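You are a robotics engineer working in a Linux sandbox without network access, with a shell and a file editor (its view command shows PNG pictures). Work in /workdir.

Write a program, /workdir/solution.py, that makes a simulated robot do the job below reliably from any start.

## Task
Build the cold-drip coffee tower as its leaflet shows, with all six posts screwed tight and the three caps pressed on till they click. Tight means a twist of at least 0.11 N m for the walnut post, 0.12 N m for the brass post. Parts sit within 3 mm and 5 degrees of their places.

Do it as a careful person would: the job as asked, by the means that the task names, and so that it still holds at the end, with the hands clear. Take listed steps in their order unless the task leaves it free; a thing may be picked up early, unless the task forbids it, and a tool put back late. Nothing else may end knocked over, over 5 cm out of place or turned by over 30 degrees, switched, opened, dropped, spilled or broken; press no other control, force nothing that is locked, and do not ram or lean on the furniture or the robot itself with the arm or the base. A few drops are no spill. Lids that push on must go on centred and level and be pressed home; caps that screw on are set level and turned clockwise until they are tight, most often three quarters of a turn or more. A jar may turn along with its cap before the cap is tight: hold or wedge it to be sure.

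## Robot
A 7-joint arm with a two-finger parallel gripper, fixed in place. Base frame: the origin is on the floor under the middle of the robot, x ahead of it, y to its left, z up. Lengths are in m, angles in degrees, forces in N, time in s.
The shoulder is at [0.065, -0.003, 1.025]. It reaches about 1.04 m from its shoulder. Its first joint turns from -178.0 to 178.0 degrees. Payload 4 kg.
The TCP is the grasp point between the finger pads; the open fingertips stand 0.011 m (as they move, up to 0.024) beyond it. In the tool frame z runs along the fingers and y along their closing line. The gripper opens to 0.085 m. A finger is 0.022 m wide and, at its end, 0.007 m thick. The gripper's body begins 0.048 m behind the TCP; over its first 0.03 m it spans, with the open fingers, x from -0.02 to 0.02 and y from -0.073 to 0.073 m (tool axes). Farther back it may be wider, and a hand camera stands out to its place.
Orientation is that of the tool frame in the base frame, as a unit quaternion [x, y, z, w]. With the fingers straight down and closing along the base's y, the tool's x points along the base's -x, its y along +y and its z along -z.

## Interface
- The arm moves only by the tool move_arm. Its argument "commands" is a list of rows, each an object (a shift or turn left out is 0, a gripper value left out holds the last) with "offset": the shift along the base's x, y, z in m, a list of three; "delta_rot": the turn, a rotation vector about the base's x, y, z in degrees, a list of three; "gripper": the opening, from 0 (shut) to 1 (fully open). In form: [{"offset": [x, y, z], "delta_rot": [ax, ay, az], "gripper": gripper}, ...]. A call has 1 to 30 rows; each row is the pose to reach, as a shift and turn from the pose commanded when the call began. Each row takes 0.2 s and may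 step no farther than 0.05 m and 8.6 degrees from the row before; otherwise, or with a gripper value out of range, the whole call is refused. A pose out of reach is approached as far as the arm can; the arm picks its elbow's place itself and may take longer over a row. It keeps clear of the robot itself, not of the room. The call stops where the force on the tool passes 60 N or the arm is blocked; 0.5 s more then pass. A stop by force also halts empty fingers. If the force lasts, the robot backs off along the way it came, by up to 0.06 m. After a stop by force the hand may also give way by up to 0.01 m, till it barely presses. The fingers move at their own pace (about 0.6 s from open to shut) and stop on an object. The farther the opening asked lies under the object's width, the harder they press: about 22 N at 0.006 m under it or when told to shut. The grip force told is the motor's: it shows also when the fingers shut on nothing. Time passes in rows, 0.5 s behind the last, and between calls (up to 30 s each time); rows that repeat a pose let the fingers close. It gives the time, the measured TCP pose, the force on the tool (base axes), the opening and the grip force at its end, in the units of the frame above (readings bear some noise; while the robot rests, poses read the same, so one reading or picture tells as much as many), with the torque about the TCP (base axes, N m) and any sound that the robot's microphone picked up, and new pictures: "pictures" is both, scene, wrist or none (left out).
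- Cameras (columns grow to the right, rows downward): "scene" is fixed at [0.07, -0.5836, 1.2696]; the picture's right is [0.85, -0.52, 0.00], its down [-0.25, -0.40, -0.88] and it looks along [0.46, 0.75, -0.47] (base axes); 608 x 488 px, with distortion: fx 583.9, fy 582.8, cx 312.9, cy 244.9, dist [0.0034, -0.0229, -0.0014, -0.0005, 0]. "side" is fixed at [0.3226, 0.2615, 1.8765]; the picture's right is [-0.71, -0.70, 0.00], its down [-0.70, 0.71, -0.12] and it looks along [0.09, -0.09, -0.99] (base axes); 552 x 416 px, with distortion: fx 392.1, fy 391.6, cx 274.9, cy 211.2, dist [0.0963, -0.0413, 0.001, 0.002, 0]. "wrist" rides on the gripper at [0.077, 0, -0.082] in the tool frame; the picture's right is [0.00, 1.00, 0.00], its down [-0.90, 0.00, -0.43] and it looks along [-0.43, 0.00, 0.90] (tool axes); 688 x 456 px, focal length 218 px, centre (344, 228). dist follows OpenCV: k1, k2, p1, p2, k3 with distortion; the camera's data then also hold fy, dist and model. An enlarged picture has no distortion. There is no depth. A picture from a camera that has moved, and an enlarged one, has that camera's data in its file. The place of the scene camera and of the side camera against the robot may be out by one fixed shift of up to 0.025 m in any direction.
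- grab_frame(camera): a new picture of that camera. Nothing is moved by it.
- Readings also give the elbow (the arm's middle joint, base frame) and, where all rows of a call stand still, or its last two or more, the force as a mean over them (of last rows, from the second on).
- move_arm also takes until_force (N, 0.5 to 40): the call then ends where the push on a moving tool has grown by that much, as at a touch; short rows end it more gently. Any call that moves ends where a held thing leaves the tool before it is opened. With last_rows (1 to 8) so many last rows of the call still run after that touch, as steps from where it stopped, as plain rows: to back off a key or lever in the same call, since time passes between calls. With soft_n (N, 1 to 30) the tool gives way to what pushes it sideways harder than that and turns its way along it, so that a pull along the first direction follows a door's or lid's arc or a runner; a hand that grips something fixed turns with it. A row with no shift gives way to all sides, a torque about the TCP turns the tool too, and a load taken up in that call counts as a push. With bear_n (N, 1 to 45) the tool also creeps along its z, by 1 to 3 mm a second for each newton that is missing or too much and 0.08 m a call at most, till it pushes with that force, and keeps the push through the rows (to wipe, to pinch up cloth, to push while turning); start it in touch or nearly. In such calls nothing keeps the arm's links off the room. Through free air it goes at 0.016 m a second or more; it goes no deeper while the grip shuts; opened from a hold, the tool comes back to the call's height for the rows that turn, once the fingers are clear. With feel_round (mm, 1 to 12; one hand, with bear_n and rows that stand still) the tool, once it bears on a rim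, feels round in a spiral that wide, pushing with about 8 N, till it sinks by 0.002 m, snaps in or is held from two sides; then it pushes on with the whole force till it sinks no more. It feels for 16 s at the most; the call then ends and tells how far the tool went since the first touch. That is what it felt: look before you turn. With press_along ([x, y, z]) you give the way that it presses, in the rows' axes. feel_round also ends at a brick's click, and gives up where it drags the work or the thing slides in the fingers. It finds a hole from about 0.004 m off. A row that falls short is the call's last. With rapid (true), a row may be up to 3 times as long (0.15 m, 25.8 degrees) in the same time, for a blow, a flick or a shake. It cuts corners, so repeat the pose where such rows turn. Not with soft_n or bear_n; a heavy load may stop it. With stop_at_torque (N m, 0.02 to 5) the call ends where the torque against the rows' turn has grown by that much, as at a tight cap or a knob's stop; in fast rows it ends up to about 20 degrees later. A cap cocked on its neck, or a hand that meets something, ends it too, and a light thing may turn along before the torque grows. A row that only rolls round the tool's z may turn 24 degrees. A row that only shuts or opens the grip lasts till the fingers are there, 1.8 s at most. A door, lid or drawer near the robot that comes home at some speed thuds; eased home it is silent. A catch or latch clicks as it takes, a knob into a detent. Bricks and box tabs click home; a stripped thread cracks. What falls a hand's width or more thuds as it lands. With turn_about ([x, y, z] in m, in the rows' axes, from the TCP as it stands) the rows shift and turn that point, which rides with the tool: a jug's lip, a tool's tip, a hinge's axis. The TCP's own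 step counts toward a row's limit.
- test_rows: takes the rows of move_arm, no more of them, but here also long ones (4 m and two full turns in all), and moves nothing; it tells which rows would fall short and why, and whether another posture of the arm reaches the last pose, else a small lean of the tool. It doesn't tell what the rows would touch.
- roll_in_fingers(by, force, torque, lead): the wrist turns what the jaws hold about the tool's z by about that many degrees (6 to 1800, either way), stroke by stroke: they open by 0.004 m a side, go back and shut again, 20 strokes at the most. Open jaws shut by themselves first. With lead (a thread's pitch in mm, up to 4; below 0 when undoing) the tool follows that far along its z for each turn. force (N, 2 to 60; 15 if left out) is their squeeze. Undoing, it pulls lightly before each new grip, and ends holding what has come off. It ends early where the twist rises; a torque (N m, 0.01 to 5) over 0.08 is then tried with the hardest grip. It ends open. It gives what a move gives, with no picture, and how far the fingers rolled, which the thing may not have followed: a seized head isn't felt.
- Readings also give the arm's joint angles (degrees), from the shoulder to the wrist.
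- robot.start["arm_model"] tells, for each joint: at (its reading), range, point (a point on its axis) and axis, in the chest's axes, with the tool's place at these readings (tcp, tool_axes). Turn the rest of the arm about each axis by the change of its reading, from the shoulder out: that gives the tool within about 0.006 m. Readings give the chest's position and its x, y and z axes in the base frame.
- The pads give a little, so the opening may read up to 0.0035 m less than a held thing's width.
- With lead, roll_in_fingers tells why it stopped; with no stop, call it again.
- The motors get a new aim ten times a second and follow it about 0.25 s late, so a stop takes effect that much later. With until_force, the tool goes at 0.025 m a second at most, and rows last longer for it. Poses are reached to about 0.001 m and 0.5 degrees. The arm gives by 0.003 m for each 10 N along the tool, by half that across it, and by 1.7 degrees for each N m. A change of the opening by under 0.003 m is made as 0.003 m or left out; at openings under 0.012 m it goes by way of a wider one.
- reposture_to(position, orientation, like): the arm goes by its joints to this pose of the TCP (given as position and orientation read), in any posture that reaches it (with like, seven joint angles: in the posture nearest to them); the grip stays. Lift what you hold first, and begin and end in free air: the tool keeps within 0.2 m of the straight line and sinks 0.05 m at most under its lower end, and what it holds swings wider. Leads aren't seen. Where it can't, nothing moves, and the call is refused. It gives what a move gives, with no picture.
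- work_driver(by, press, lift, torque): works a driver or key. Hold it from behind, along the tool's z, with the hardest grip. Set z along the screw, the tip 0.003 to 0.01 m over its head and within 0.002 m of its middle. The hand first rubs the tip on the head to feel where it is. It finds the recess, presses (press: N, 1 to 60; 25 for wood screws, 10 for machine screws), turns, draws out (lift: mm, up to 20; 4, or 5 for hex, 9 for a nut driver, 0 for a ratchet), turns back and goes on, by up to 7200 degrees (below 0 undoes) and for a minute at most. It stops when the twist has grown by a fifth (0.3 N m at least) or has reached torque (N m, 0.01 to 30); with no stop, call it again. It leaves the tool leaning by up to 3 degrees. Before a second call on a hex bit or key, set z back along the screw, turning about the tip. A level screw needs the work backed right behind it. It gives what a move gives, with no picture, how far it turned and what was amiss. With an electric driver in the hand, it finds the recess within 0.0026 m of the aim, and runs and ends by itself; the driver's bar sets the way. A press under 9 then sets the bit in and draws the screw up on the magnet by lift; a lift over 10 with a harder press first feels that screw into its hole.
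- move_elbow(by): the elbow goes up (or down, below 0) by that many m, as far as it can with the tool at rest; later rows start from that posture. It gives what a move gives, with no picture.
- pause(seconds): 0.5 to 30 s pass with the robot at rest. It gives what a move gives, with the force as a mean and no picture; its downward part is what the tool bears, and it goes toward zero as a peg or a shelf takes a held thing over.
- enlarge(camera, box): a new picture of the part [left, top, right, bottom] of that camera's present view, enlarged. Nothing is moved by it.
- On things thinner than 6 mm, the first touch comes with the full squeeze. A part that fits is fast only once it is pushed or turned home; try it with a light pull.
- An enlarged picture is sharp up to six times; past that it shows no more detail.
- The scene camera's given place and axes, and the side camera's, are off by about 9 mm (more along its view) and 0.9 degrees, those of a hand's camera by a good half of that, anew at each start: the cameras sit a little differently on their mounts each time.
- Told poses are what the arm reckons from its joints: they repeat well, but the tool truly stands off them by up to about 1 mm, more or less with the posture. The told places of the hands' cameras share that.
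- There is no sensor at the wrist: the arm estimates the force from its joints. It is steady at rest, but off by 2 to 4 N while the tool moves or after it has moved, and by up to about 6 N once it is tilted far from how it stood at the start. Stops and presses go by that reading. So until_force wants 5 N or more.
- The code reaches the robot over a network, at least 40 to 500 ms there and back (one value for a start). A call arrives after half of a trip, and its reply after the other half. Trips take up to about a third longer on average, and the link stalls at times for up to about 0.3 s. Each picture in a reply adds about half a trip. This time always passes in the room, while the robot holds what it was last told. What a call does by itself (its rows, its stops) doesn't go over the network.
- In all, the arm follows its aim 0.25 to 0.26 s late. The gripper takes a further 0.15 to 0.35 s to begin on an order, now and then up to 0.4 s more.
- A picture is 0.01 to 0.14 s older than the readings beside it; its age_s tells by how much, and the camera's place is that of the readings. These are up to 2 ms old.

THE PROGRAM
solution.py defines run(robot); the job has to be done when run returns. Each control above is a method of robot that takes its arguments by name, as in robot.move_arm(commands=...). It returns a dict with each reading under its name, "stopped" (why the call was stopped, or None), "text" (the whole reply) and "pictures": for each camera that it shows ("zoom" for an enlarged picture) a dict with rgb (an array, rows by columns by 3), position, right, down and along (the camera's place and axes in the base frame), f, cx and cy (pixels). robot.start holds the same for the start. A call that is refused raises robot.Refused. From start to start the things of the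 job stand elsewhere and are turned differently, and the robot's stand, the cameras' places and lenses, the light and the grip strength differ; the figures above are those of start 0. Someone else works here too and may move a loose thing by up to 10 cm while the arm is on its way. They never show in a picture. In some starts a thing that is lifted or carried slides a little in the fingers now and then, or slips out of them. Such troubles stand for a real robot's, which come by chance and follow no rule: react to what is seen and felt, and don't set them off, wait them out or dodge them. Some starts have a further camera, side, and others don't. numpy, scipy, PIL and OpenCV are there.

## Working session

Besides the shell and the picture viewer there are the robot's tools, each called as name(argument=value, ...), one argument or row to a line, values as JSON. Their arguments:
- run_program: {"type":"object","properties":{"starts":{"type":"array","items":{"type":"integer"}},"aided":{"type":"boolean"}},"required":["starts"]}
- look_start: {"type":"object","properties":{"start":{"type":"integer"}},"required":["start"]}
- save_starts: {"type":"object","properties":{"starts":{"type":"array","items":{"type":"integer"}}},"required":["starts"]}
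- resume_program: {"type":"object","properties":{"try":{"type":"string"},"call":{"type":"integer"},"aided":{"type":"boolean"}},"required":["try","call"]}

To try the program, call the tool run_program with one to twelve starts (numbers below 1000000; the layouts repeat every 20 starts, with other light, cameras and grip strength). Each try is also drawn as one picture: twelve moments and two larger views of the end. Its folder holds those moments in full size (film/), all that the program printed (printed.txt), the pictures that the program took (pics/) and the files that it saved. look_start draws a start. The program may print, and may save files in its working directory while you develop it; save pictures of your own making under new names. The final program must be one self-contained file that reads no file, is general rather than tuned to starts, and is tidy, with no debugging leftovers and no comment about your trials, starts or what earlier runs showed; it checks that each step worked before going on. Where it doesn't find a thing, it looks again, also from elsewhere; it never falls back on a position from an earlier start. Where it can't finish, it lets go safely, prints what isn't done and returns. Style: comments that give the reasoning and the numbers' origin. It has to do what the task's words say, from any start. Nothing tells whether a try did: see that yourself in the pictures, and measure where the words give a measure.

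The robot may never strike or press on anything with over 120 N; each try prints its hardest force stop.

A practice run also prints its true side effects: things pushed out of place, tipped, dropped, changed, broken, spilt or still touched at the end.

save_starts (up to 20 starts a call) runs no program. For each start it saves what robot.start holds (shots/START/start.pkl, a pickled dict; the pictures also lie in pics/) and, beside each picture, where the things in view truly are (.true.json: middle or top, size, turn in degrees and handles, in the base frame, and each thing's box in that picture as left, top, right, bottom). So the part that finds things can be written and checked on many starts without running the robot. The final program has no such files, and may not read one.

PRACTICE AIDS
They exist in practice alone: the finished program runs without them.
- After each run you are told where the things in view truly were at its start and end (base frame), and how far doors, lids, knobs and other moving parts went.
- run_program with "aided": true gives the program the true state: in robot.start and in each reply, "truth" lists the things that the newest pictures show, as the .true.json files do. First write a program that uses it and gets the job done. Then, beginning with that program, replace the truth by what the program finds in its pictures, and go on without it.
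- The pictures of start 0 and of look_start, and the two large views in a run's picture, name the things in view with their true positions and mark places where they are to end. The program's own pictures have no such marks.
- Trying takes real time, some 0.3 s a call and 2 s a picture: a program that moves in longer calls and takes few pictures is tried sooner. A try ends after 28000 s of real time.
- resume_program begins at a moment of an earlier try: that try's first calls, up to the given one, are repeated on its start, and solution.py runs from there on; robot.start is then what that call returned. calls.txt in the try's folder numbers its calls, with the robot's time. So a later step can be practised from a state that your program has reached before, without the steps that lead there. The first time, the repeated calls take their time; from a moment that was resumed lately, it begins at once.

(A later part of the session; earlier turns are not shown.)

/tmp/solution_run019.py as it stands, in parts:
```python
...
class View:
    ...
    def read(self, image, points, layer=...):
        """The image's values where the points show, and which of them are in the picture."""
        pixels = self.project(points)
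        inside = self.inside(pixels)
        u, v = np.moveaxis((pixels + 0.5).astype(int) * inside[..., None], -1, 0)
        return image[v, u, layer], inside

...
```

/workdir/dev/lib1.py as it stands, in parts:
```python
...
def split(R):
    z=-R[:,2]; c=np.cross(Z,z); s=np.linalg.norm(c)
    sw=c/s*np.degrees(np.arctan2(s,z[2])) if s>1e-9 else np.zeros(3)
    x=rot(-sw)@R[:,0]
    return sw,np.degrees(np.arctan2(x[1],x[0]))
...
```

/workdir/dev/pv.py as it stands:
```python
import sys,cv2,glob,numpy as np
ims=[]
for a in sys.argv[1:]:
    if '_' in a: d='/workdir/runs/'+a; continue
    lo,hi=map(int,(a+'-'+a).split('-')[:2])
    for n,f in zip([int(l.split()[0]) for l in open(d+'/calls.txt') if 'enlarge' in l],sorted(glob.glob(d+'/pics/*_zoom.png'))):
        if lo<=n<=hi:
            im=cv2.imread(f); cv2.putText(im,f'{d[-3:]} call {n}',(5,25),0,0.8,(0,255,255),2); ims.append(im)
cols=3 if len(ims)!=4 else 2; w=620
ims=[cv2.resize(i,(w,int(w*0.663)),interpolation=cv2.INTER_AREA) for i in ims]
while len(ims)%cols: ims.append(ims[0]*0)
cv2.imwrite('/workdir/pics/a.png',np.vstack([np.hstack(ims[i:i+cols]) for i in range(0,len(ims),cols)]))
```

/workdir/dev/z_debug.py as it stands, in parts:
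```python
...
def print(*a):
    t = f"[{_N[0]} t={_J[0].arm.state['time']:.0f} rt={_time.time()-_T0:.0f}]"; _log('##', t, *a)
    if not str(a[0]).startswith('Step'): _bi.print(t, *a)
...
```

View /workdir/pics/a.png

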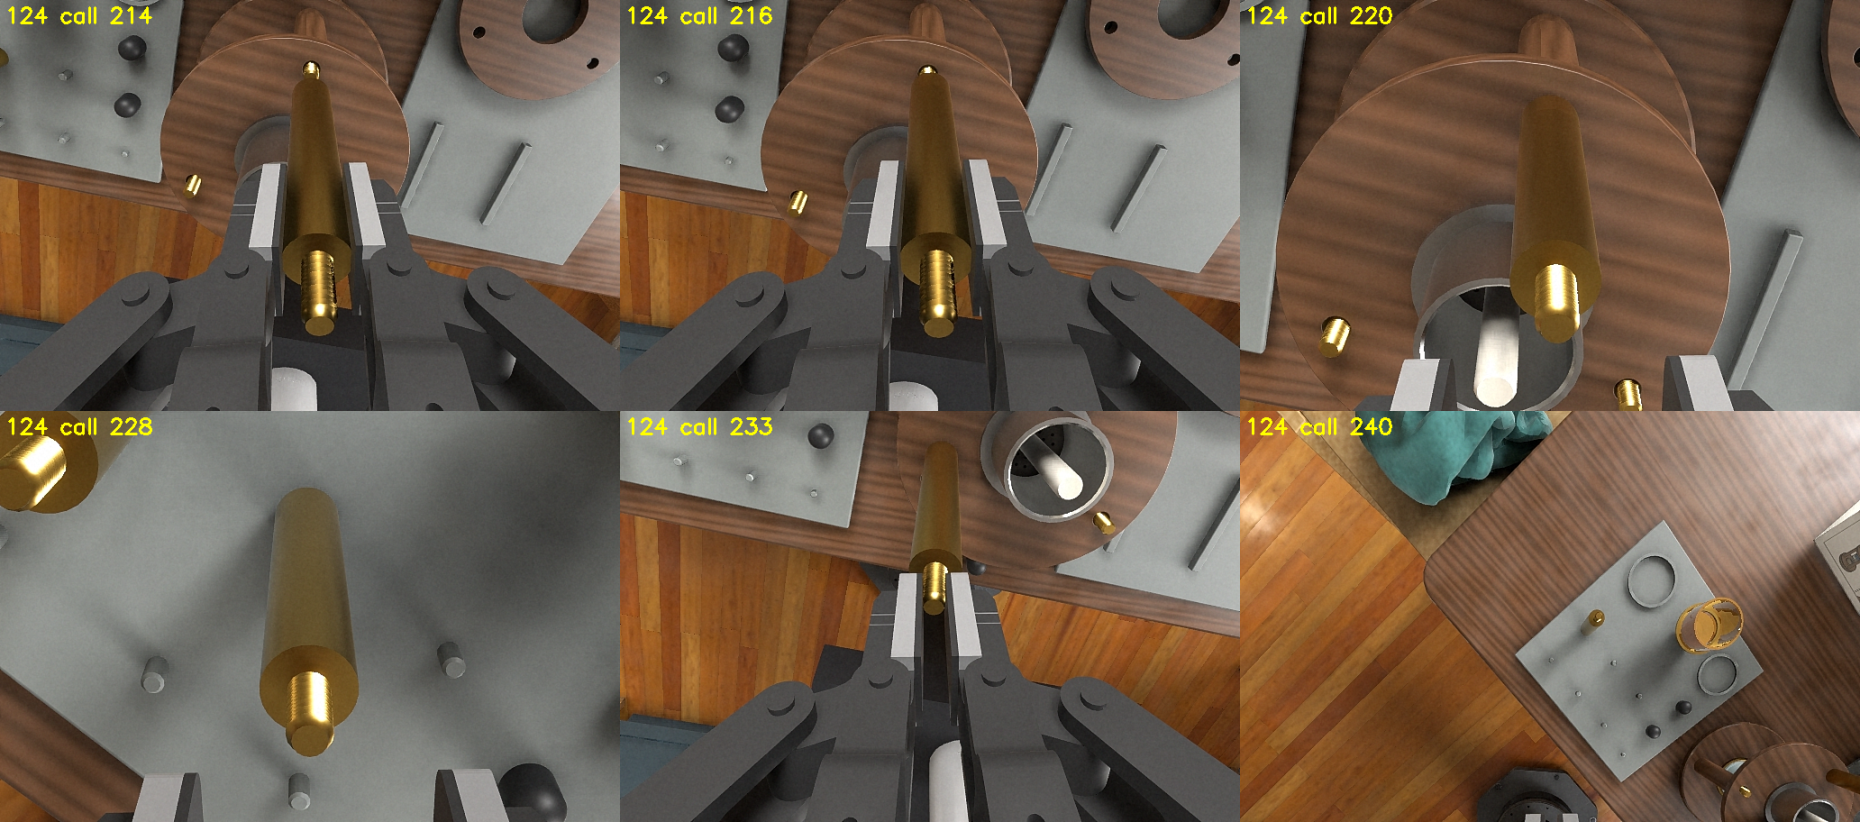

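```bash
cd /workdir && cat dev/t44.py; cat dev/ld.py dev/ed.py; ls runs/020_start124/pics | head -8; ls runs/020_start124/pics | wc -l; python - <<'E'
import glob,json
d='/workdir/runs/020_start124'
calls=[int(l.split()[0]) for l in open(d+'/calls.txt') if 'enlarge' in l]
fs=sorted(glob.glob(d+'/pics/*_zoom.json'))
for n,f in zip(calls,fs):
    if n in (214,233): print(n,f,open(f).read())
E
grep -l "" runs/01[5-8]*/views.pkl | head -40
```

```text
from ld import *
import json
np.set_printoptions(precision=1,suppress=True)
d='/workdir/runs/020_start124'
ns=[int(l.split()[0]) for l in open(d+'/calls.txt') if 'enlarge' in l]; fs=sorted(glob.glob(d+'/pics/*_zoom.png'))
print(len(ns),len(fs)); F=dict(zip(ns,fs))
print(open(F[233][:-3]+'json').read()[:900]); print(open(d+'/pics/000_wrist.json').read()[:700])
import sys,pickle,glob,time,os
import numpy as np
np.set_printoptions(suppress=True,linewidth=170,precision=2)
for f in sorted(glob.glob('/workdir/src/[a-y]_*.py')): exec(compile(open(f).read(),f,'exec'))
NAMES={'tower base':BASE,'ring shelf':SHELF,'blue-banded beaker':BEAKER,'beaker lid':LID,'steel filter cup':CUP,'drip screen':SCREEN,'amber water jar':JAR,'jar lid':JAR_LID,'walnut post':WALNUT_POST,'brass post':BRASS_POST,'post cap':CAP}
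def truth_things(T):
    out=[]
    for t in T:
        s=NAMES[t['name']]; th=Thing(s,t['centre'][:2]+[t['foot_top_z'][0]]); th.ttilt=t['tilt']; th.centre=np.array(t['centre']); out.append(th)
    return out
def load(d):
    L=pickle.load(open(d+'/log.pkl','rb'))
    if os.path.exists(d+'/truth.pkl'): T=pickle.load(open(d+'/truth.pkl','rb'))
    else:
        import json; T=json.load(open(f"/workdir/shots/{int(d.split('start')[-1])%20}/pics/000_scene.true.json"))['things']
    return L,truth_things(T)
def draw(v,things,others=None,scale=1,crop=None):
    im=cv2.resize(v.rgb[...,::-1].copy(),None,fx=scale,fy=scale,interpolation=cv2.INTER_CUBIC)
    for t in things:
        P,_=v.outline(t,list(things if others is None else others),6*v.pixel_size(t.middle)/scale)
        for u in v.project(P): cv2.circle(im,(int((u[0]+.5)*scale*16-8),int((u[1]+.5)*scale*16-8)),12,(0,255,0),-1,cv2.LINE_AA,4)
    return im
def sheet(ims,out='/workdir/pics/a.png',cols=4,w=480):
    ims=[cv2.resize(i,(w,int(w*0.663)),interpolation=cv2.INTER_AREA) for i in ims]
    while len(ims)%cols: ims.append(ims[0]*0)
    cv2.imwrite(out,np.vstack([np.hstack(ims[i:i+cols]) for i in range(0,len(ims),cols)]))
def lab(im,t):
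    im=np.ascontiguousarray(im); cv2.putText(im,t,(5,25),0,0.8,(0,255,255),2); return im
def setup(d,cal=True):
    L,T=load(d); cam=Camera()
    if cal: cam.shift,cam.twist=pickle.load(open('/workdir/dev/cams.pkl','rb'))[d]
    VS=[View(l['pic'],cam) for l in L if l['tag']=='survey']
    G=np.stack(np.meshgrid(np.arange(.4,.8,.01),np.arange(-.2,.6,.01),[.75]),-1).reshape(-1,3)
    c=np.concatenate([a[b] for a,b in (v.read(v.smooth,G) for v in VS)]); cam.gain=WOOD_COLOUR/np.median(c[(c[:,0]>1.2*c[:,2])],0)
    return L,T,cam,VS
def grid(step,zs,x=(.32,.9),y=(-.36,.76)): return np.stack(np.meshgrid(np.arange(*x,step),np.arange(*y,step),zs),-1).reshape(-1,3)
SH={s.name:s for s in NAMES.values()}
def found(d): return [Thing(SH[n],f,a) for n,f,a in pickle.load(open(d+'/found.pkl','rb'))]
def crop(v,t,K,r=40,sc=4):
    u=(v.project(t.middle)*sc).astype(int); im=np.pad(draw(v,[t],K,sc),((r*sc*3,)*2,(r*sc*3,)*2,(0,0))); u=u+r*sc*3
    return im[u[1]-r*sc:u[1]+r*sc,u[0]-int(r*sc*1.5):u[0]+int(r*sc*1.5)]
def sub(f,*pairs):
    s=open('/workdir/src/'+f).read()
    for a,b in pairs:
        assert s.count(a)==1,(f,a,s.count(a))
        s=s.replace(a,b)
    open('/workdir/src/'+f,'w').write(s)
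def cut(f,a,b,new):
    s=open('/workdir/src/'+f).read(); i=s.index(a); j=s.index(b,i) if b else len(s)
    open('/workdir/src/'+f,'w').write(s[:i]+new+s[j:])
000_scene.json
000_scene.png
000_side.json
000_side.png
000_wrist.json
000_wrist.png
005_zoom.json
005_zoom.png
342
214 /workdir/runs/020_start124/pics/249_zoom.json {"position": [0.6565, 0.1198, 1.1079], "right": [0.2644, -0.9644, 0.0001], "down": [-0.8725, -0.2392, 0.426], "along": [-0.4109, -0.1128, -0.9047], "f": 458.3, "cx": 347.2, "cy": 126.1, "age_s": 0.018}
233 /workdir/runs/020_start124/pics/271_zoom.json {"position": [0.5665, 0.1711, 1.1124], "right": [0.2466, -0.9692, -0.002], "down": [-0.8783, -0.2243, 0.4222], "along": [-0.4096, -0.1023, -0.9065], "f": 460.3, "cx": 346.1, "cy": 124.6, "age_s": 0.041}
runs/015_start101/views.pkl
runs/015_start102/views.pkl
runs/015_start106/views.pkl
runs/015_start108/views.pkl
runs/015_start111/views.pkl
runs/015_start112/views.pkl
runs/015_start115/views.pkl
runs/015_start116/views.pkl
runs/017_start100/views.pkl
runs/017_start117/views.pkl
runs/017_start118/views.pkl
runs/017_start119/views.pkl
runs/018_start100/views.pkl
runs/018_start103/views.pkl
runs/018_start117/views.pkl
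runs/018_start118/views.pkl
```

```bash
cd /workdir; sed -n 250,345p runs/020_start124/calls.txt | awk '{printf "%s:%s:%s  ", $1,$2,$4} END {print ""}'
```

```text
250:1149.3:enlarge  251:1152.6:move_arm  252:1153.0:enlarge  253:1156.3:move_arm  254:1156.8:enlarge  255:1160.2:move_arm  256:1160.7:enlarge  257:1175.2:move_arm  258:1177.5:reposture_to  259:1179.4:move_arm  260:1179.8:enlarge  261:1183.1:move_arm  262:1183.6:enlarge  263:1186.9:move_arm  264:1187.3:enlarge  265:1190.8:move_arm  266:1191.2:enlarge  267:1194.0:move_arm  268:1194.3:enlarge  269:1197.7:move_arm  270:1198.2:enlarge  271:1201.5:move_arm  272:1202.0:enlarge  273:1205.3:move_arm  274:1205.7:enlarge  275:1209.2:move_arm  276:1209.7:enlarge  277:1244.9:move_arm  278:1245.3:enlarge  279:1250.4:move_arm  280:1250.8:enlarge  281:1284.8:move_arm  282:1285.3:enlarge  283:1288.4:move_arm  284:1289.9:move_arm  285:1292.0:move_arm  286:1297.9:move_arm  287:1300.6:move_arm  288:1307.0:reposture_to  289:1308.9:move_arm  290:1309.3:enlarge  291:1312.5:move_arm  292:1313.0:enlarge  293:1316.3:move_arm  294:1316.7:enlarge  295:1320.1:move_arm  296:1320.6:enlarge  297:1323.3:move_arm  298:1323.8:enlarge  299:1327.1:move_arm  300:1327.5:enlarge  301:1331.0:move_arm  302:1331.5:enlarge  303:1334.8:move_arm  304:1335.3:enlarge  305:1338.7:move_arm  306:1339.2:enlarge  307:1375.7:move_arm  308:1376.2:enlarge  309:1379.8:move_arm  310:1380.2:enlarge  311:1387.5:move_arm  312:1387.9:enlarge  313:1419.8:move_elbow  314:1426.9:move_arm  315:1427.5:enlarge  316:1430.2:move_elbow  317:1435.1:move_arm  318:1435.5:enlarge  319:1450.5:move_arm  320:1451.0:enlarge  321:1455.3:move_arm  322:1457.0:move_arm  323:1458.6:move_arm  324:1465.5:move_arm  325:1465.9:enlarge  326:1468.6:move_arm  327:1469.1:enlarge  328:1473.7:move_arm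  329:1475.2:move_arm  330:1476.9:move_arm  331:1477.4:enlarge  332:1480.8:move_arm  333:1484.5:move_arm  334:1550.0:roll_in_fingers  335:1578.0:roll_in_fingers  336:1579.7:move_arm  337:1581.5:move_arm  338:1583.8:move_arm  339:1591.7:reposture_to  340:1593.7:move_arm  341:1594.2:enlarge  342:1597.5:move_arm  343:1597.9:enlarge  344:1601.4:move_arm  345:1601.8:enlarge  
```

```bash
cd /workdir && cat runs/01[5-8]*/dbg.txt | grep -o "w=[0-9.-]*" | sort | uniq -c | sort -t= -k2 -n | awk '{printf "%s:%s ", $2,$1} END {print ""}' | cut -c1-3000; grep -n -B1 -A3 "left the tool" runs/01[0-8]*/dbg.txt | cut -c1-230 | head -60
```

```text
w=0.0:156 w=11.5:6 w=11.9:18 w=12.0:60 w=12.1:14 w=15.5:29 w=15.6:13 w=15.7:18 w=15.9:4 w=16.0:23 w=16.1:10 w=17.6:14 w=17.7:4 w=17.8:23 w=18.0:154 w=18.1:78 w=18.3:26 w=18.4:21 w=18.5:4 w=18.7:23 w=18.8:181 w=18.9:93 w=19.1:9 w=23.5:3 w=23.6:8 w=23.9:118 w=24.0:70 w=24.1:49 w=25.5:6 w=25.6:20 w=25.7:6 w=25.9:2 w=26.0:33 w=26.1:4 w=26.4:1 w=26.7:7 w=26.8:3 w=26.9:4 w=27.5:20 w=27.6:54 w=27.9:2 w=28.0:3 w=28.1:2 w=29.5:22 w=29.6:33 w=29.7:4 w=30.0:20 w=30.1:4 w=30.4:36 w=31.5:77 w=31.6:293 w=31.9:24 w=32.1:24 w=32.3:14 w=32.4:15 w=32.5:31 w=32.8:233 w=32.9:87 w=33.2:14 w=33.5:4 w=33.6:18 w=35.1:10 w=35.2:11 w=35.3:18 w=35.5:6 w=35.6:27 w=35.7:24 w=37.2:24 w=37.4:14 w=37.5:36 w=37.6:80 w=37.7:62 w=38.0:6 w=38.1:2 w=38.3:24 w=38.4:130 w=38.5:11 w=38.7:2 w=38.8:7 w=38.9:4 w=41.6:12 w=49.9:35 w=50.0:50 w=50.4:1 w=51.1:4 w=51.2:16 w=51.3:4 w=51.5:2 w=51.6:4 w=51.7:13 w=51.9:2 w=52.0:9 w=52.1:5 w=52.4:67 w=52.5:35 w=52.7:44 w=52.8:107 w=53.1:1 w=53.2:5 w=53.3:1 w=53.6:9 w=54.0:24 w=55.9:6 w=56.0:57 w=56.1:24 w=56.4:7 w=56.7:11 w=56.8:1 w=57.3:5 w=57.5:5 w=57.6:5 w=57.7:17 w=58.0:30 w=63.5:18 w=63.6:37 w=63.7:4 w=63.9:6 w=64.0:22 w=64.1:4 w=64.4:4 w=64.5:4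 w=67.2:8 w=67.3:9 w=67.5:6 w=67.6:122 w=67.7:9 w=67.9:5 w=68.0:4 w=69.5:2 w=69.6:18 w=69.9:4 w=70.0:18 w=70.1:8 w=70.3:14 w=70.4:32 w=70.5:4 w=71.6:6 w=71.9:63 w=72.0:110 w=72.1:26 w=72.4:34 w=72.5:32 w=72.8:9 w=85.1:17 w=85.2:69 w=85.3:203 
runs/011_start60/dbg.txt-75-  62 move_a 4  t=183 p=[415.  395.3 874.8] e=[ 0.8 -0.3  0.4] F=[ 0.2 -0.9 -2. ] w=24.0 j=[ 40  40 -13  83  10  58 -10] el=42  
runs/011_start60/dbg.txt:76:  63 move_a 17  t=186 p=[519.7 258.8 990.4] e=[0. 0. 0.] F=[-0.9 -0.3 -0.1] w=12.0 j=[24 34 -8 70  4 78 -8] el=24 {'heard': 'thud'} stopped in row 11: the held thing left the tool; the commanded pose is
runs/011_start60/dbg.txt-77-LOWERED walnut post foot off [-64.   57.7 116.7] tilt 2.0
runs/011_start60/dbg.txt-78-## [63 t=186 rt=335]   the part slipped out of the fingers
runs/011_start60/dbg.txt-79-  64 move_a 8  t=188 p=[ 519.2  258.5 1199.1] e=[-0.5 -0.3  0.3] F=[-1.4 -0.2 -0.1] w=12.0 j=[ 26  33  -7  33   4 112  -6] el=16  
--
runs/012_start64/dbg.txt-61-  51 move_a 4  t=169 p=[ 440.1 -211.9  800.5] e=[-0.1 -0.2  0.1] F=[-1.1  0.2 -1.2] w=51.9 j=[-21  36  12 108 -12  37  -4] el=-30  
runs/012_start64/dbg.txt:62:  52 move_a 16  t=173 p=[518.9 100.7 894.9] e=[0. 0. 0.] F=[-0.9 -1.3 -0.9] w=46.0 j=[10 30 -4 95  2 54  1] el=15  stopped in row 16: the held thing left the tool; the commanded pose is now the measured
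runs/012_start64/dbg.txt-63-LOWERED beaker lid foot off [ 0.2  0.7 31.5] tilt 0.2
runs/012_start64/dbg.txt-64-## [52 t=173 rt=323]   the part slipped out of the fingers
runs/012_start64/dbg.txt-65-  53 move_a 12  t=177 p=[ 518.2  100.5 1200.4] e=[-0.7 -0.2  0.7] F=[-0.9  0.  -2.9] w=46.0 j=[ 10  24  -4  48   2 108   2] el=11  
--
runs/013_start73/dbg.txt-420-  363 move_a 4  t=1633 p=[ 401.8 -153.6  807.6] e=[-0.  -0.1 -0.1] F=[ 0.7 -0.3 -1.2] w=15.8 j=[-17  30  10 119 -10  31   4] el=-22  
runs/013_start73/dbg.txt:421:  364 move_a 30  t=1639 p=[ 426.8 -114.7  832.7] e=[0. 0. 0.] F=[ 0.7 -0.6 -0.4] w=3.2 j=[-11  29   9 115  -7  38   2] el=-18  stopped in row 6: the held thing left the tool; the commanded pose is now 
runs/013_start73/dbg.txt-422-LOWERED jar lid foot off [ -94.9 -362.4 -263.7] tilt 1.4
runs/013_start73/dbg.txt-423-## [364 t=1639 rt=2455]   the part slipped out of the fingers
runs/013_start73/dbg.txt-424-  365 move_a 14  t=1643 p=[ 427.2 -114.7 1199.3] e=[0.4 0.  0.5] F=[ 0.5  0.4 -0.2] w=3.2 j=[ -9  11  12  66  -2 104  -3] el=-7  
--
runs/013_start73/dbg.txt-447-  395 move_a 4  t=1734 p=[ 409.3 -143.   808.1] e=[0.  0.3 0.4] F=[ 1.2  0.1 -1.5] w=15.8 j=[-20  31   4 118  -3  31  11] el=-3  
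runs/013_start73/dbg.txt:448:  396 move_a 30  t=1742 p=[512.5  63.1 890. ] e=[0. 0. 0.] F=[ 1.6  0.7 -0.8] w=4.3 j=[ 5 32 -4 95  3 57  5] el=17  stopped in row 18: the held thing left the tool; the commanded pose is now the measur
runs/013_start73/dbg.txt-449-LOWERED jar lid foot off [  -9.7 -185.4 -206.3] tilt 2.8
runs/013_start73/dbg.txt-450-## [396 t=1742 rt=2607]   the part slipped out of the fingers
runs/013_start73/dbg.txt-451-  397 move_a 12  t=1746 p=[ 512.1   63.3 1198.7] e=[-0.4  0.2 -0.1] F=[ 0.9  2.1 -0.7] w=4.3 j=[  6  25  -4  47   2 111   6] el=11  
--
runs/014_start99/dbg.txt-192-  166 move_a 4  t=714 p=[ 559.  -108.3  795.9] e=[-0.7 -0.5  0.1] F=[ 1.5 -0.9 -0.9] w=52.9 j=[-15  44  -4  92   4  45  41] el=19  
runs/014_start99/dbg.txt:193:  167 move_a 17  t=717 p=[ 559.4 -108.1  883.9] e=[0. 0. 0.] F=[ 1.5  0.2 -0.5] w=41.7 j=[-16  36  -5  87   3  57  42] el=19  stopped in row 5: the held thing left the tool; the commanded pose is now t
runs/014_start99/dbg.txt-194-LOWERED shelf foot off [ -37.3 -164.8  -12.2] tilt 0.1
runs/014_start99/dbg.txt-195-## [167 t=717 rt=1048]   the part slipped out of the fingers
runs/014_start99/dbg.txt-196-  168 move_a 12  t=720 p=[ 558.7 -108.  1199.9] e=[-0.7  0.1  0.8] F=[ 1.3  0.  -0.4] w=41.7 j=[-14  31  -5  36   2 112  43] el=12  
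--
runs/015_start101/dbg.txt-158-  142 move_a 4  t=676 p=[544.6  16.9 795.9] e=[ 0.5 -0.3  0.3] F=[ 0.5  1.2 -1.8] w=52.7 j=[ 1 41 -2 97  2 42 26] el=11  
runs/015_start101/dbg.txt:159:  143 move_a 20  t=679 p=[581.7  42.9 821. ] e=[0. 0. 0.] F=[ 0.2 -0.9 -1.7] w=41.6 j=[ 4 43 -2 87  2 51 24] el=12  stopped in row 5: the held thing left the tool; the commanded pose is now the measur
runs/015_start101/dbg.txt-160-LOWERED shelf foot off [ -16.1 -164.4  -74. ] tilt 0.6
runs/015_start101/dbg.txt-161-## [143 t=679 rt=1888]   the part slipped out of the fingers
runs/015_start101/dbg.txt-162-  144 move_a 14  t=682 p=[ 581.7   42.9 1198.8] e=[ 0.   0.  -0.1] F=[ 1.9  1.  -1.3] w=41.6 j=[  4  32  -2  34   1 112  25] el=9  
--
runs/015_start102/dbg.txt-184-  159 move_a 4  t=749 p=[ 581.5 -112.7  864.9] e=[ 0.7 -0.   0.3] F=[ 0.6  1.3 -1.3] w=12.1 j=[-8 40  8 83 -6 58  2] el=-17  
runs/015_start102/dbg.txt:185:  160 move_a 26  t=751 p=[ 581.  -112.4  865. ] e=[0. 0. 0.] F=[1.1 1.  0.2] w=0.0 j=[-8 40  8 83 -6 58  2] el=-17  stopped in row 1: the held thing left the tool; the commanded pose is now the measur
runs/015_start102/dbg.txt-186-LOWERED drip screen foot off [   9.5 -312.7  -96.2] tilt 0.4
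runs/015_start102/dbg.txt-187-## [160 t=751 rt=1854]   the part slipped out of the fingers
runs/015_start102/dbg.txt-188-  161 move_a 13  t=755 p=[ 580.8 -112.6 1199.1] e=[-0.2 -0.2  0.4] F=[ 0.4  2.3 -1.3] w=0.0 j=[ -9  34   9  31  -6 113   0] el=-6  
```

```bash
cd /workdir && grep -n -A22 "TRANSFER brass" runs/018_start100/dbg.txt | cut -c1-250 | head -50; cat dev/mock.py | head -80
```

```text
222:TRANSFER brass post@[479.5 395.8 756.6] tilt 0.0 h106 -> brass post@[579.9 198.2 888.8] tilt 0.0 h0 lean 0/0 [-0.  61.2 -1.7] [ 0.  78.   7.2]
223-  179 move_a 14  t=758 p=[480.1 395.9 928.1] e=[ 0.6  0.1 -0.4] F=[ 1.7 -0.2 -2.4] w=31.6 j=[ 37  42 -12  67   8  72  -4] el=34  
224-confirm 180 brass post@[479.8 395.6 756.6] tilt 0.3 h19 m=0.53 e=0.60
225-  181 move_a 15 {'until_force': 8} t=762 p=[480.7 395.9 856.8] e=[ 0.4  0.1 -0.6] F=[ 0.1 -1.4 -2. ] w=31.6 j=[ 38  47 -11  72   9  62  -4] el=36  
226-  182 move_a 1  t=764 p=[480.8 395.8 856.8] e=[ 0.5  0.  -0.6] F=[ 0.  -1.  -1.9] w=18.1 j=[ 38  47 -11  72   9  62  -4] el=36  
227-  183 move_a 4  t=765 p=[480.8 395.9 872.2] e=[ 0.5  0.1 -0.2] F=[ 1.6 -1.2 -3.2] w=18.1 j=[ 38  46 -11  71   9  64  -4] el=35  
228-  184 move_a 22  t=772 p=[ 580.5  198.5 1025.9] e=[ 0.3  0.  -0.6] F=[-1.2  0.5 -3.1] w=18.1 j=[19 36 -4 60  3 85 -9] el=15  
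229-sight 185 held moved [ 0.1 -0.1 -0.3] [-0.2  0.4  0. ] goal [580.7 200.1 888.7] moved [ 0.8  1.9 -0. ] yaw 0.1 e=0.73 p=0.39 tower=0.52
230-BIAS brass post [0.9 0.9 0. ]
231-  186 move_a 2  t=774 p=[ 580.6  199.4 1006. ] e=[-0.2  0.2 -0.2] F=[ 0.8 -0.7 -2.5] w=18.1 j=[18 37 -5 62  3 82 -7] el=16  
232-sight 187 held moved [-0.2 -0.1 -0.1] [-0.  -0.1  0. ] goal [580.3 200.1 888.7] moved [-0.4 -0.   0. ] yaw -0.1 e=0.75 p=0.40 tower=0.55
233-  188 move_a 20 {'until_force': 10} t=779 p=[582.  199.3 992.4] e=[0. 0. 0.] F=[ 2.8  0.4 -1.8] w=18.1 j=[18 37 -5 64  3 79 -7] el=16  stopped in row 12: the force on the tool changed by as much as was asked; the commanded po
234-POKE brass post True
235-LOWERED brass post foot off [2.  0.4 3.8] tilt 0.3
236-  189 move_a 1  t=780 p=[580.7 198.9 992.6] e=[-1.3 -0.4  0.2] F=[ 0.8  0.4 -2.8] w=32.1 j=[18 37 -5 65  3 79 -8] el=16  
237-  190 move_a 4  t=782 p=[ 580.7  199.2 1064.5] e=[-1.5  0.  -0. ] F=[ 3.  -1.7 -2.6] w=32.1 j=[19 36 -4 52  2 92 -7] el=15  
238-accept 191 brass post [0.3 0.4 3.9] tilt 0.3 m=0.36
239-  192 move_a 6  t=785 p=[ 581.4  199.1 1061.3] e=[ 0.1 -0.3  0.6] F=[ 2.6 -0.5 -2.3] w=32.1 j=[18 36 -6 54  3 90 -2] el=17  
240-  193 move_a 14 {'until_force': 8} t=788 p=[581.4 199.3 993. ] e=[ 0.1 -0.1 -0.6] F=[ 1.   0.1 -1.7] w=32.1 j=[18 37 -6 65  3 79 -2] el=19  
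241-  194 roll_i 0 {'by': 1800, 'lead': 1.25, 'torque': 0.15} t=850 p=[581.2 198.8 990.8] e=[0. 0. 0.] F=[ 1.1 -1.7 -3.1] w=27.6 j=[  38   39   35   66  -22   82 -165] el=-73 {'fingers rolled': 900.0, 'strokes': 6} 
242-  195 roll_i 0 {'by': 1800, 'lead': 1.25, 'torque': 0.15} t=876 p=[581.3 198.3 990.3] e=[0. 0. 0.] F=[ 2.   0.1 -2.2] w=27.6 j=[  34   38   26   66  -16   80 -128] el=-52 {'fingers rolled': 140.0, 'strokes': 3} the twist at the wrist rose to the 
243-  196 move_a 1  t=877 p=[581.3 198.3 990.3] e=[0. 0. 0.] F=[ 2.   0.  -2.2] w=31.6 j=[  34   38   26   66  -16   80 -128] el=-52  
244-  197 move_a 4  t=879 p=[ 581.1  198.  1060.6] e=[-0.2 -0.3 -0.1] F=[ 1.  -0.6 -3.6] w=31.6 j=[  32   36   26   55  -15   92 -129] el=-46  
--
247:TRANSFER brass post@[479.7 455.6 756.6] tilt 0.0 h9 -> brass post@[490.  252.6 888.7] tilt 0.0 h0 lean 0/0 [ 0.  67.5  2.3] [ 0.  72.1  0.7]
248-  199 move_a 30  t=893 p=[480.4 455.7 929.2] e=[0.7 0.1 0.7] F=[ 1.7  0.1 -2.4] w=31.6 j=[44 48 -6 54  5 77 -5] el=21  
249-  200 move_a 1  t=894 p=[479.7 455.5 929.1] e=[ 0.  -0.1  0.6] F=[ 1.5  0.5 -2.2] w=31.6 j=[44 48 -6 55  5 77 -5] el=21  
250-confirm 201 brass post@[479.7 455.7 756.6] tilt 0.3 h22 m=0.53 e=0.60
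251-  202 move_a 15 {'until_force': 8} t=898 p=[480.6 456.5 856.9] e=[ 0.4  0.6 -0.5] F=[ 0.7 -0.4 -0.2] w=31.6 j=[44 52 -6 60  5 68 -5] el=22  
252-  203 move_a 1  t=899 p=[480.7 456.5 857.2] e=[ 0.5  0.6 -0.2] F=[ 0.8 -0.5  0.1] w=18.1 j=[44 52 -6 60  5 68 -5] el=22  
253-  204 move_a 4  t=901 p=[480.1 456.2 872.4] e=[-0.1  0.3 -0. ] F=[ 1.1  0.4 -3.8] w=18.1 j=[44 51 -6 59  5 70 -5] el=21  
254-  205 move_a 22  t=907 p=[ 490.7  253.4 1027.1] e=[0.1 0.  0.2] F=[-0.4 -1.6 -2.1] w=18.1 j=[28 27 -4 74  2 79 -2] el=14  
255-sight 206 held moved [-0.1 -0.6 -0.2] [-0.4  0.1 -0. ] goal [489.8 252.  888.7] moved [-0.2 -0.6 -0.1] yaw -0.5 e=0.64 p=0.65 tower=0.61
256-BIAS brass post [-0.5 -1.1  0. ]
257-  207 move_a 2  t=909 p=[ 492.   253.1 1006.6] e=[0.2 0.2 0. ] F=[ 0.1 -0.5 -3.1] w=18.1 j=[27 28 -4 77  2 75 -2] el=16  
258-sight 208 held moved [-0.   0.2 -0. ] [-0.  -0.2  0. ] goal [490.5 252.3 888.6] moved [ 0.6  0.3 -0.1] yaw -1.2 e=0.59 p=0.52 tower=0.59
259-  209 move_a 20 {'until_force': 10} t=913 p=[491.8 253.3 992.8] e=[0. 0. 0.] F=[ 0.7 -1.2 -1.4] w=18.1 j=[28 29 -4 78  2 73 -3] el=15  stopped in row 11: the force on the tool changed by as much as was asked; the commanded po
260-POKE brass post True
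261-LOWERED brass post foot off [-0.6  0.2  3.8] tilt 0.2
262-  210 move_a 1  t=915 p=[491.8 253.3 992.8] e=[0. 0. 0.] F=[ 1.  -1.3 -1.6] w=32.1 j=[28 29 -4 78  2 73 -3] el=15  
263-  211 move_a 4  t=916 p=[ 492.5  252.9 1064.8] e=[ 0.4 -0.2  0.4] F=[ 3.2 -0.4 -2.4] w=32.1 j=[28 27 -4 68  2 85 -2] el=13  
264-accept 212 brass post [0.3 1.3 4.2] tilt 0.5 m=0.44
265-  213 move_a 6  t=919 p=[ 490.4  252.4 1059.8] e=[ 0.1  0.2 -0.8] F=[ 2.9 -0.3 -1.2] w=32.1 j=[28 26 -4 70  2 84 -2] el=15  
266-  214 move_a 14 {'until_force': 8} t=922 p=[490.4 252.4 993.1] e=[ 0.1  0.2 -0.4] F=[ 0.1 -1.2 -0.9] w=32.1 j=[28 28 -5 79  2 73 -2] el=16  
267-  215 roll_i 0 {'by': 1800, 'lead': 1.25, 'torque': 0.15} t=986 p=[490.1 252.6 990.3] e=[0. 0. 0.] F=[ 1.8 -0.8 -2.4] w=28.0 j=[  63   35   56   82  -30   78 -175] el=-125 {'fingers rolled': 920.0, 'strokes': 6} 
268-  216 roll_i 0 {'by': 1800, 'lead': 1.25, 'torque': 0.15} t=1013 p=[490.5 253.5 989.7] e=[0. 0. 0.] F=[ 1.6 -1.6 -1.7] w=27.6 j=[  51   30   34   81  -18   74 -117] el=-70 {'fingers rolled': 144.0, 'strokes': 3} the twist at the wrist rose to the
269-  217 move_a 1  t=1014 p=[490.5 253.5 989.7] e=[0. 0. 0.] F=[ 1.5 -1.6 -1.6] w=31.6 j=[  51   30   34   81  -18   74 -117] el=-70  
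--
273:TRANSFER brass post@[479.8 515.7 756.6] tilt 0.0 h143 -> brass post@[488.2 146.6 888.6] tilt 0.0 h0 lean 0/0 [-0.  76.   5.9] [ 0.  68.5  5. ]
274-  220 move_e 0 {'by': 0.2} t=1024 p=[ 490.3  253.3 1061.1] e=[0. 0. 0.] F=[ 0.7 -0.7 -2.6] w=31.6 j=[  42   26   20   71   -9   84 -125] el=-32  
from ld import *
import json, builtins
class Ref(Exception): pass
class Robot:
    Refused=Ref
    def __init__(s):
        s.start=pickle.load(open('/workdir/shots/0/start.pkl','rb')); s.start['elbow']=SHOULDER+UP*.4; s.trace=[]; s.p=np.array(s.start['position']); s.R=Rotation.from_quat(s.start['orientation']).as_matrix(); s.w=0.085; s.t=0; s.job=None; s.rows=0; s.calls=0; s.pics=0; s.worst=0
    def reply(s,stop=None,**k):
        po=Pose(s.p,s.R).posture(); s.calls+=1
        return dict(position=s.p.tolist(),orientation=Rotation.from_matrix(s.R).as_quat().tolist(),width=s.w,stopped=stop,elbow=SHOULDER+UP*.4,**{'joint angles':[0,0,0,0,-po[3],po[4],-po[5]]},**k)
    def move_arm(s,commands,until_force=None,**k):
        assert 1<=len(commands)<=30
        p0,R0=s.p,s.R; s.t+=.7
        for r in commands:
            p=p0+r['offset']; R=turn(r['delta_rot'])@R0
            assert norm(p-s.p)<=.05 and norm(turn_of(R@s.R.T))<=8.6,(norm(p-s.p),norm(turn_of(R@s.R.T)))
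            s.p,s.R=p,R; s.trace.append((p,s.job.held and Pose(p,R).carrying(s.job.held).bottom,s.job.done)); s.t+=.2; s.rows+=1
            P=Pose(p,R); po=P.posture()
            if norm(P.wrist-SHOULDER)>REACH+.004 or not 10<po[4]<119 or abs(po[5])>170: print('   out of range',po,norm(P.wrist-SHOULDER))
            if 'gripper' in r:
                w=r['gripper']*.085
                s.w=w+.008 if len(commands)==1 and w<s.w-.015 else w
            if until_force==10:
                if P.carrying(s.job.held).middle[2]<s.seat.goal.middle[2]+s.seat.rest+.001: return s.reply('touch')
        return s.reply(heard='snap') if until_force==24 else s.reply()
    def reposture_to(s,position,orientation,like): s.p=np.array(position); s.R=Rotation.from_quat(orientation).as_matrix(); return s.reply()
    def roll_in_fingers(s,**k): return s.reply('rose to the torque asked for')
def layout(n):
    d=[d for d in glob.glob('/workdir/runs/008_*') if int(d.split('start')[-1])%20==n]
    T=truth_things(json.load(open(f"/workdir/shots/{n}/pics/000_scene.true.json"))['things'])
    VS=[]
    for t in T:
        if t.shape is BASE: t.foot[2]=.75
    B=[t for t in T if t.shape is BASE][0]
    for y in (195,255,315):
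        q=B.foot+[-.04,y/1e3,.008]
        if all(norm(t.foot-q)>.01 for t in T): T.append(Thing(BRASS_POST,q))
    if d:
        L,_,cam,VS=setup(d[0])
        T+=[Thing(CAP,np.r_[t.foot[:2],.758 if t.foot[2]>.753 else .75]) for t in found(d[0]) if t.shape is CAP and all(norm(u.middle-t.middle)>.015 for u in T)]
    while sum(t.shape is CAP for t in T)<3:
        T.append(next(Thing(CAP,q) for q in (B.foot+[x,.125,.008] for x in (-.105,-.055,-.005)) if all(norm(t.foot-q)>.025 for t in T)))
    for t in T:
        tt=getattr(t,'ttilt',0)
        if tt>3:
            u=Thing.resting(t.shape,t.centre*FLAT+UP*.75,tt,20 if t.shape is CAP else 90); t.foot,t.axes=u.foot,u.axes
    return B,[t for t in T if t is not B],VS
def dry(n,edit=None,verbose=True):
    B,T,VS=layout(n)
    if edit: edit(B,T)
    g=vars(ld); g.update(fit=lambda *a,**k:None,match=lambda *a:.7,edge_match=lambda *a:.7,settle=lambda *a:.7,edge_hits=lambda *a:np.ones(3))
    r=Robot(); job=Job(r); r.job=job; room=job.room
    def pic(*a): r.pics+=1
    job.arm.picture=pic; job.views=VS
    def cal():
        job.arm.reposture(job.lookout()); room.loose=T; room.tower.parts=[B]
        room.board=np.array([[B.foot[0]+.22+z*.57,B.foot[1]+y,.75+z] for y in np.arange(-.26,.26,.008) for z in np.arange(0,.27,.008)])
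    room.edges=(B.foot[0]-.175,B.foot[1]-.52,B.foot[1]+.52); job.calibrate=cal; job.survey=lambda:None; job.overview=lambda:None
    low=job.lower
    def lower(seat,roll): r.seat=seat; return low(seat,roll)
    job.lower=lower; out=[]; tr=job.transfer
    def transfer(thing,plan):
        roll,held,seat,fr=plan; a=Pose.putting(held,thing.rolled(roll)); b=Pose.putting(held,seat.goal.rolled(fr))
        out.append(f"{thing.shape.name[:3]}{'*' if seat.on_table else ''} {angle_between(a.way,-UP):.0f}/{angle_between(b.way,-UP):.0f} r{a.posture()[5]:.0f}/{b.posture()[5]:.0f}")
        return tr(thing,plan)
    job.transfer=transfer; t0=time.time()
    g['print']=lambda *a:None if str(a[0]).startswith('Step') else builtins.print(*a); g['ATTEMPTS']=1
    try: job.build()
    except Trouble as e: print('FAILED',job.done)
    job.finish()
    print(n,f't={r.t:.0f} calls={r.calls} pics={r.pics} cpu={time.time()-t0:.0f}',' | '.join(out) if verbose else ' | '.join(o for o in out if '*' in o or ' 0/0' not in o))
    sys.stdout.flush(); return r,job
import ld
for k,v in list(vars(ld).items()): pass
if __name__=='__main__':
    for n in map(int,sys.argv[1:]): dry(n,verbose=len(sys.argv)<3)
```

```bash
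cd /workdir && export OMP_NUM_THREADS=1 OPENBLAS_NUM_THREADS=1 && python dev/pv.py 020_start124 276-292 && ls runs/020_start124/film
```

```text
00_0s.png
01_31s.png
02_137s.png
03_191s.png
04_273s.png
05_390s.png
06_606s.png
07_877s.png
08_1092s.png
09_1387s.png
10_2024s.png
11_2196s.png
```

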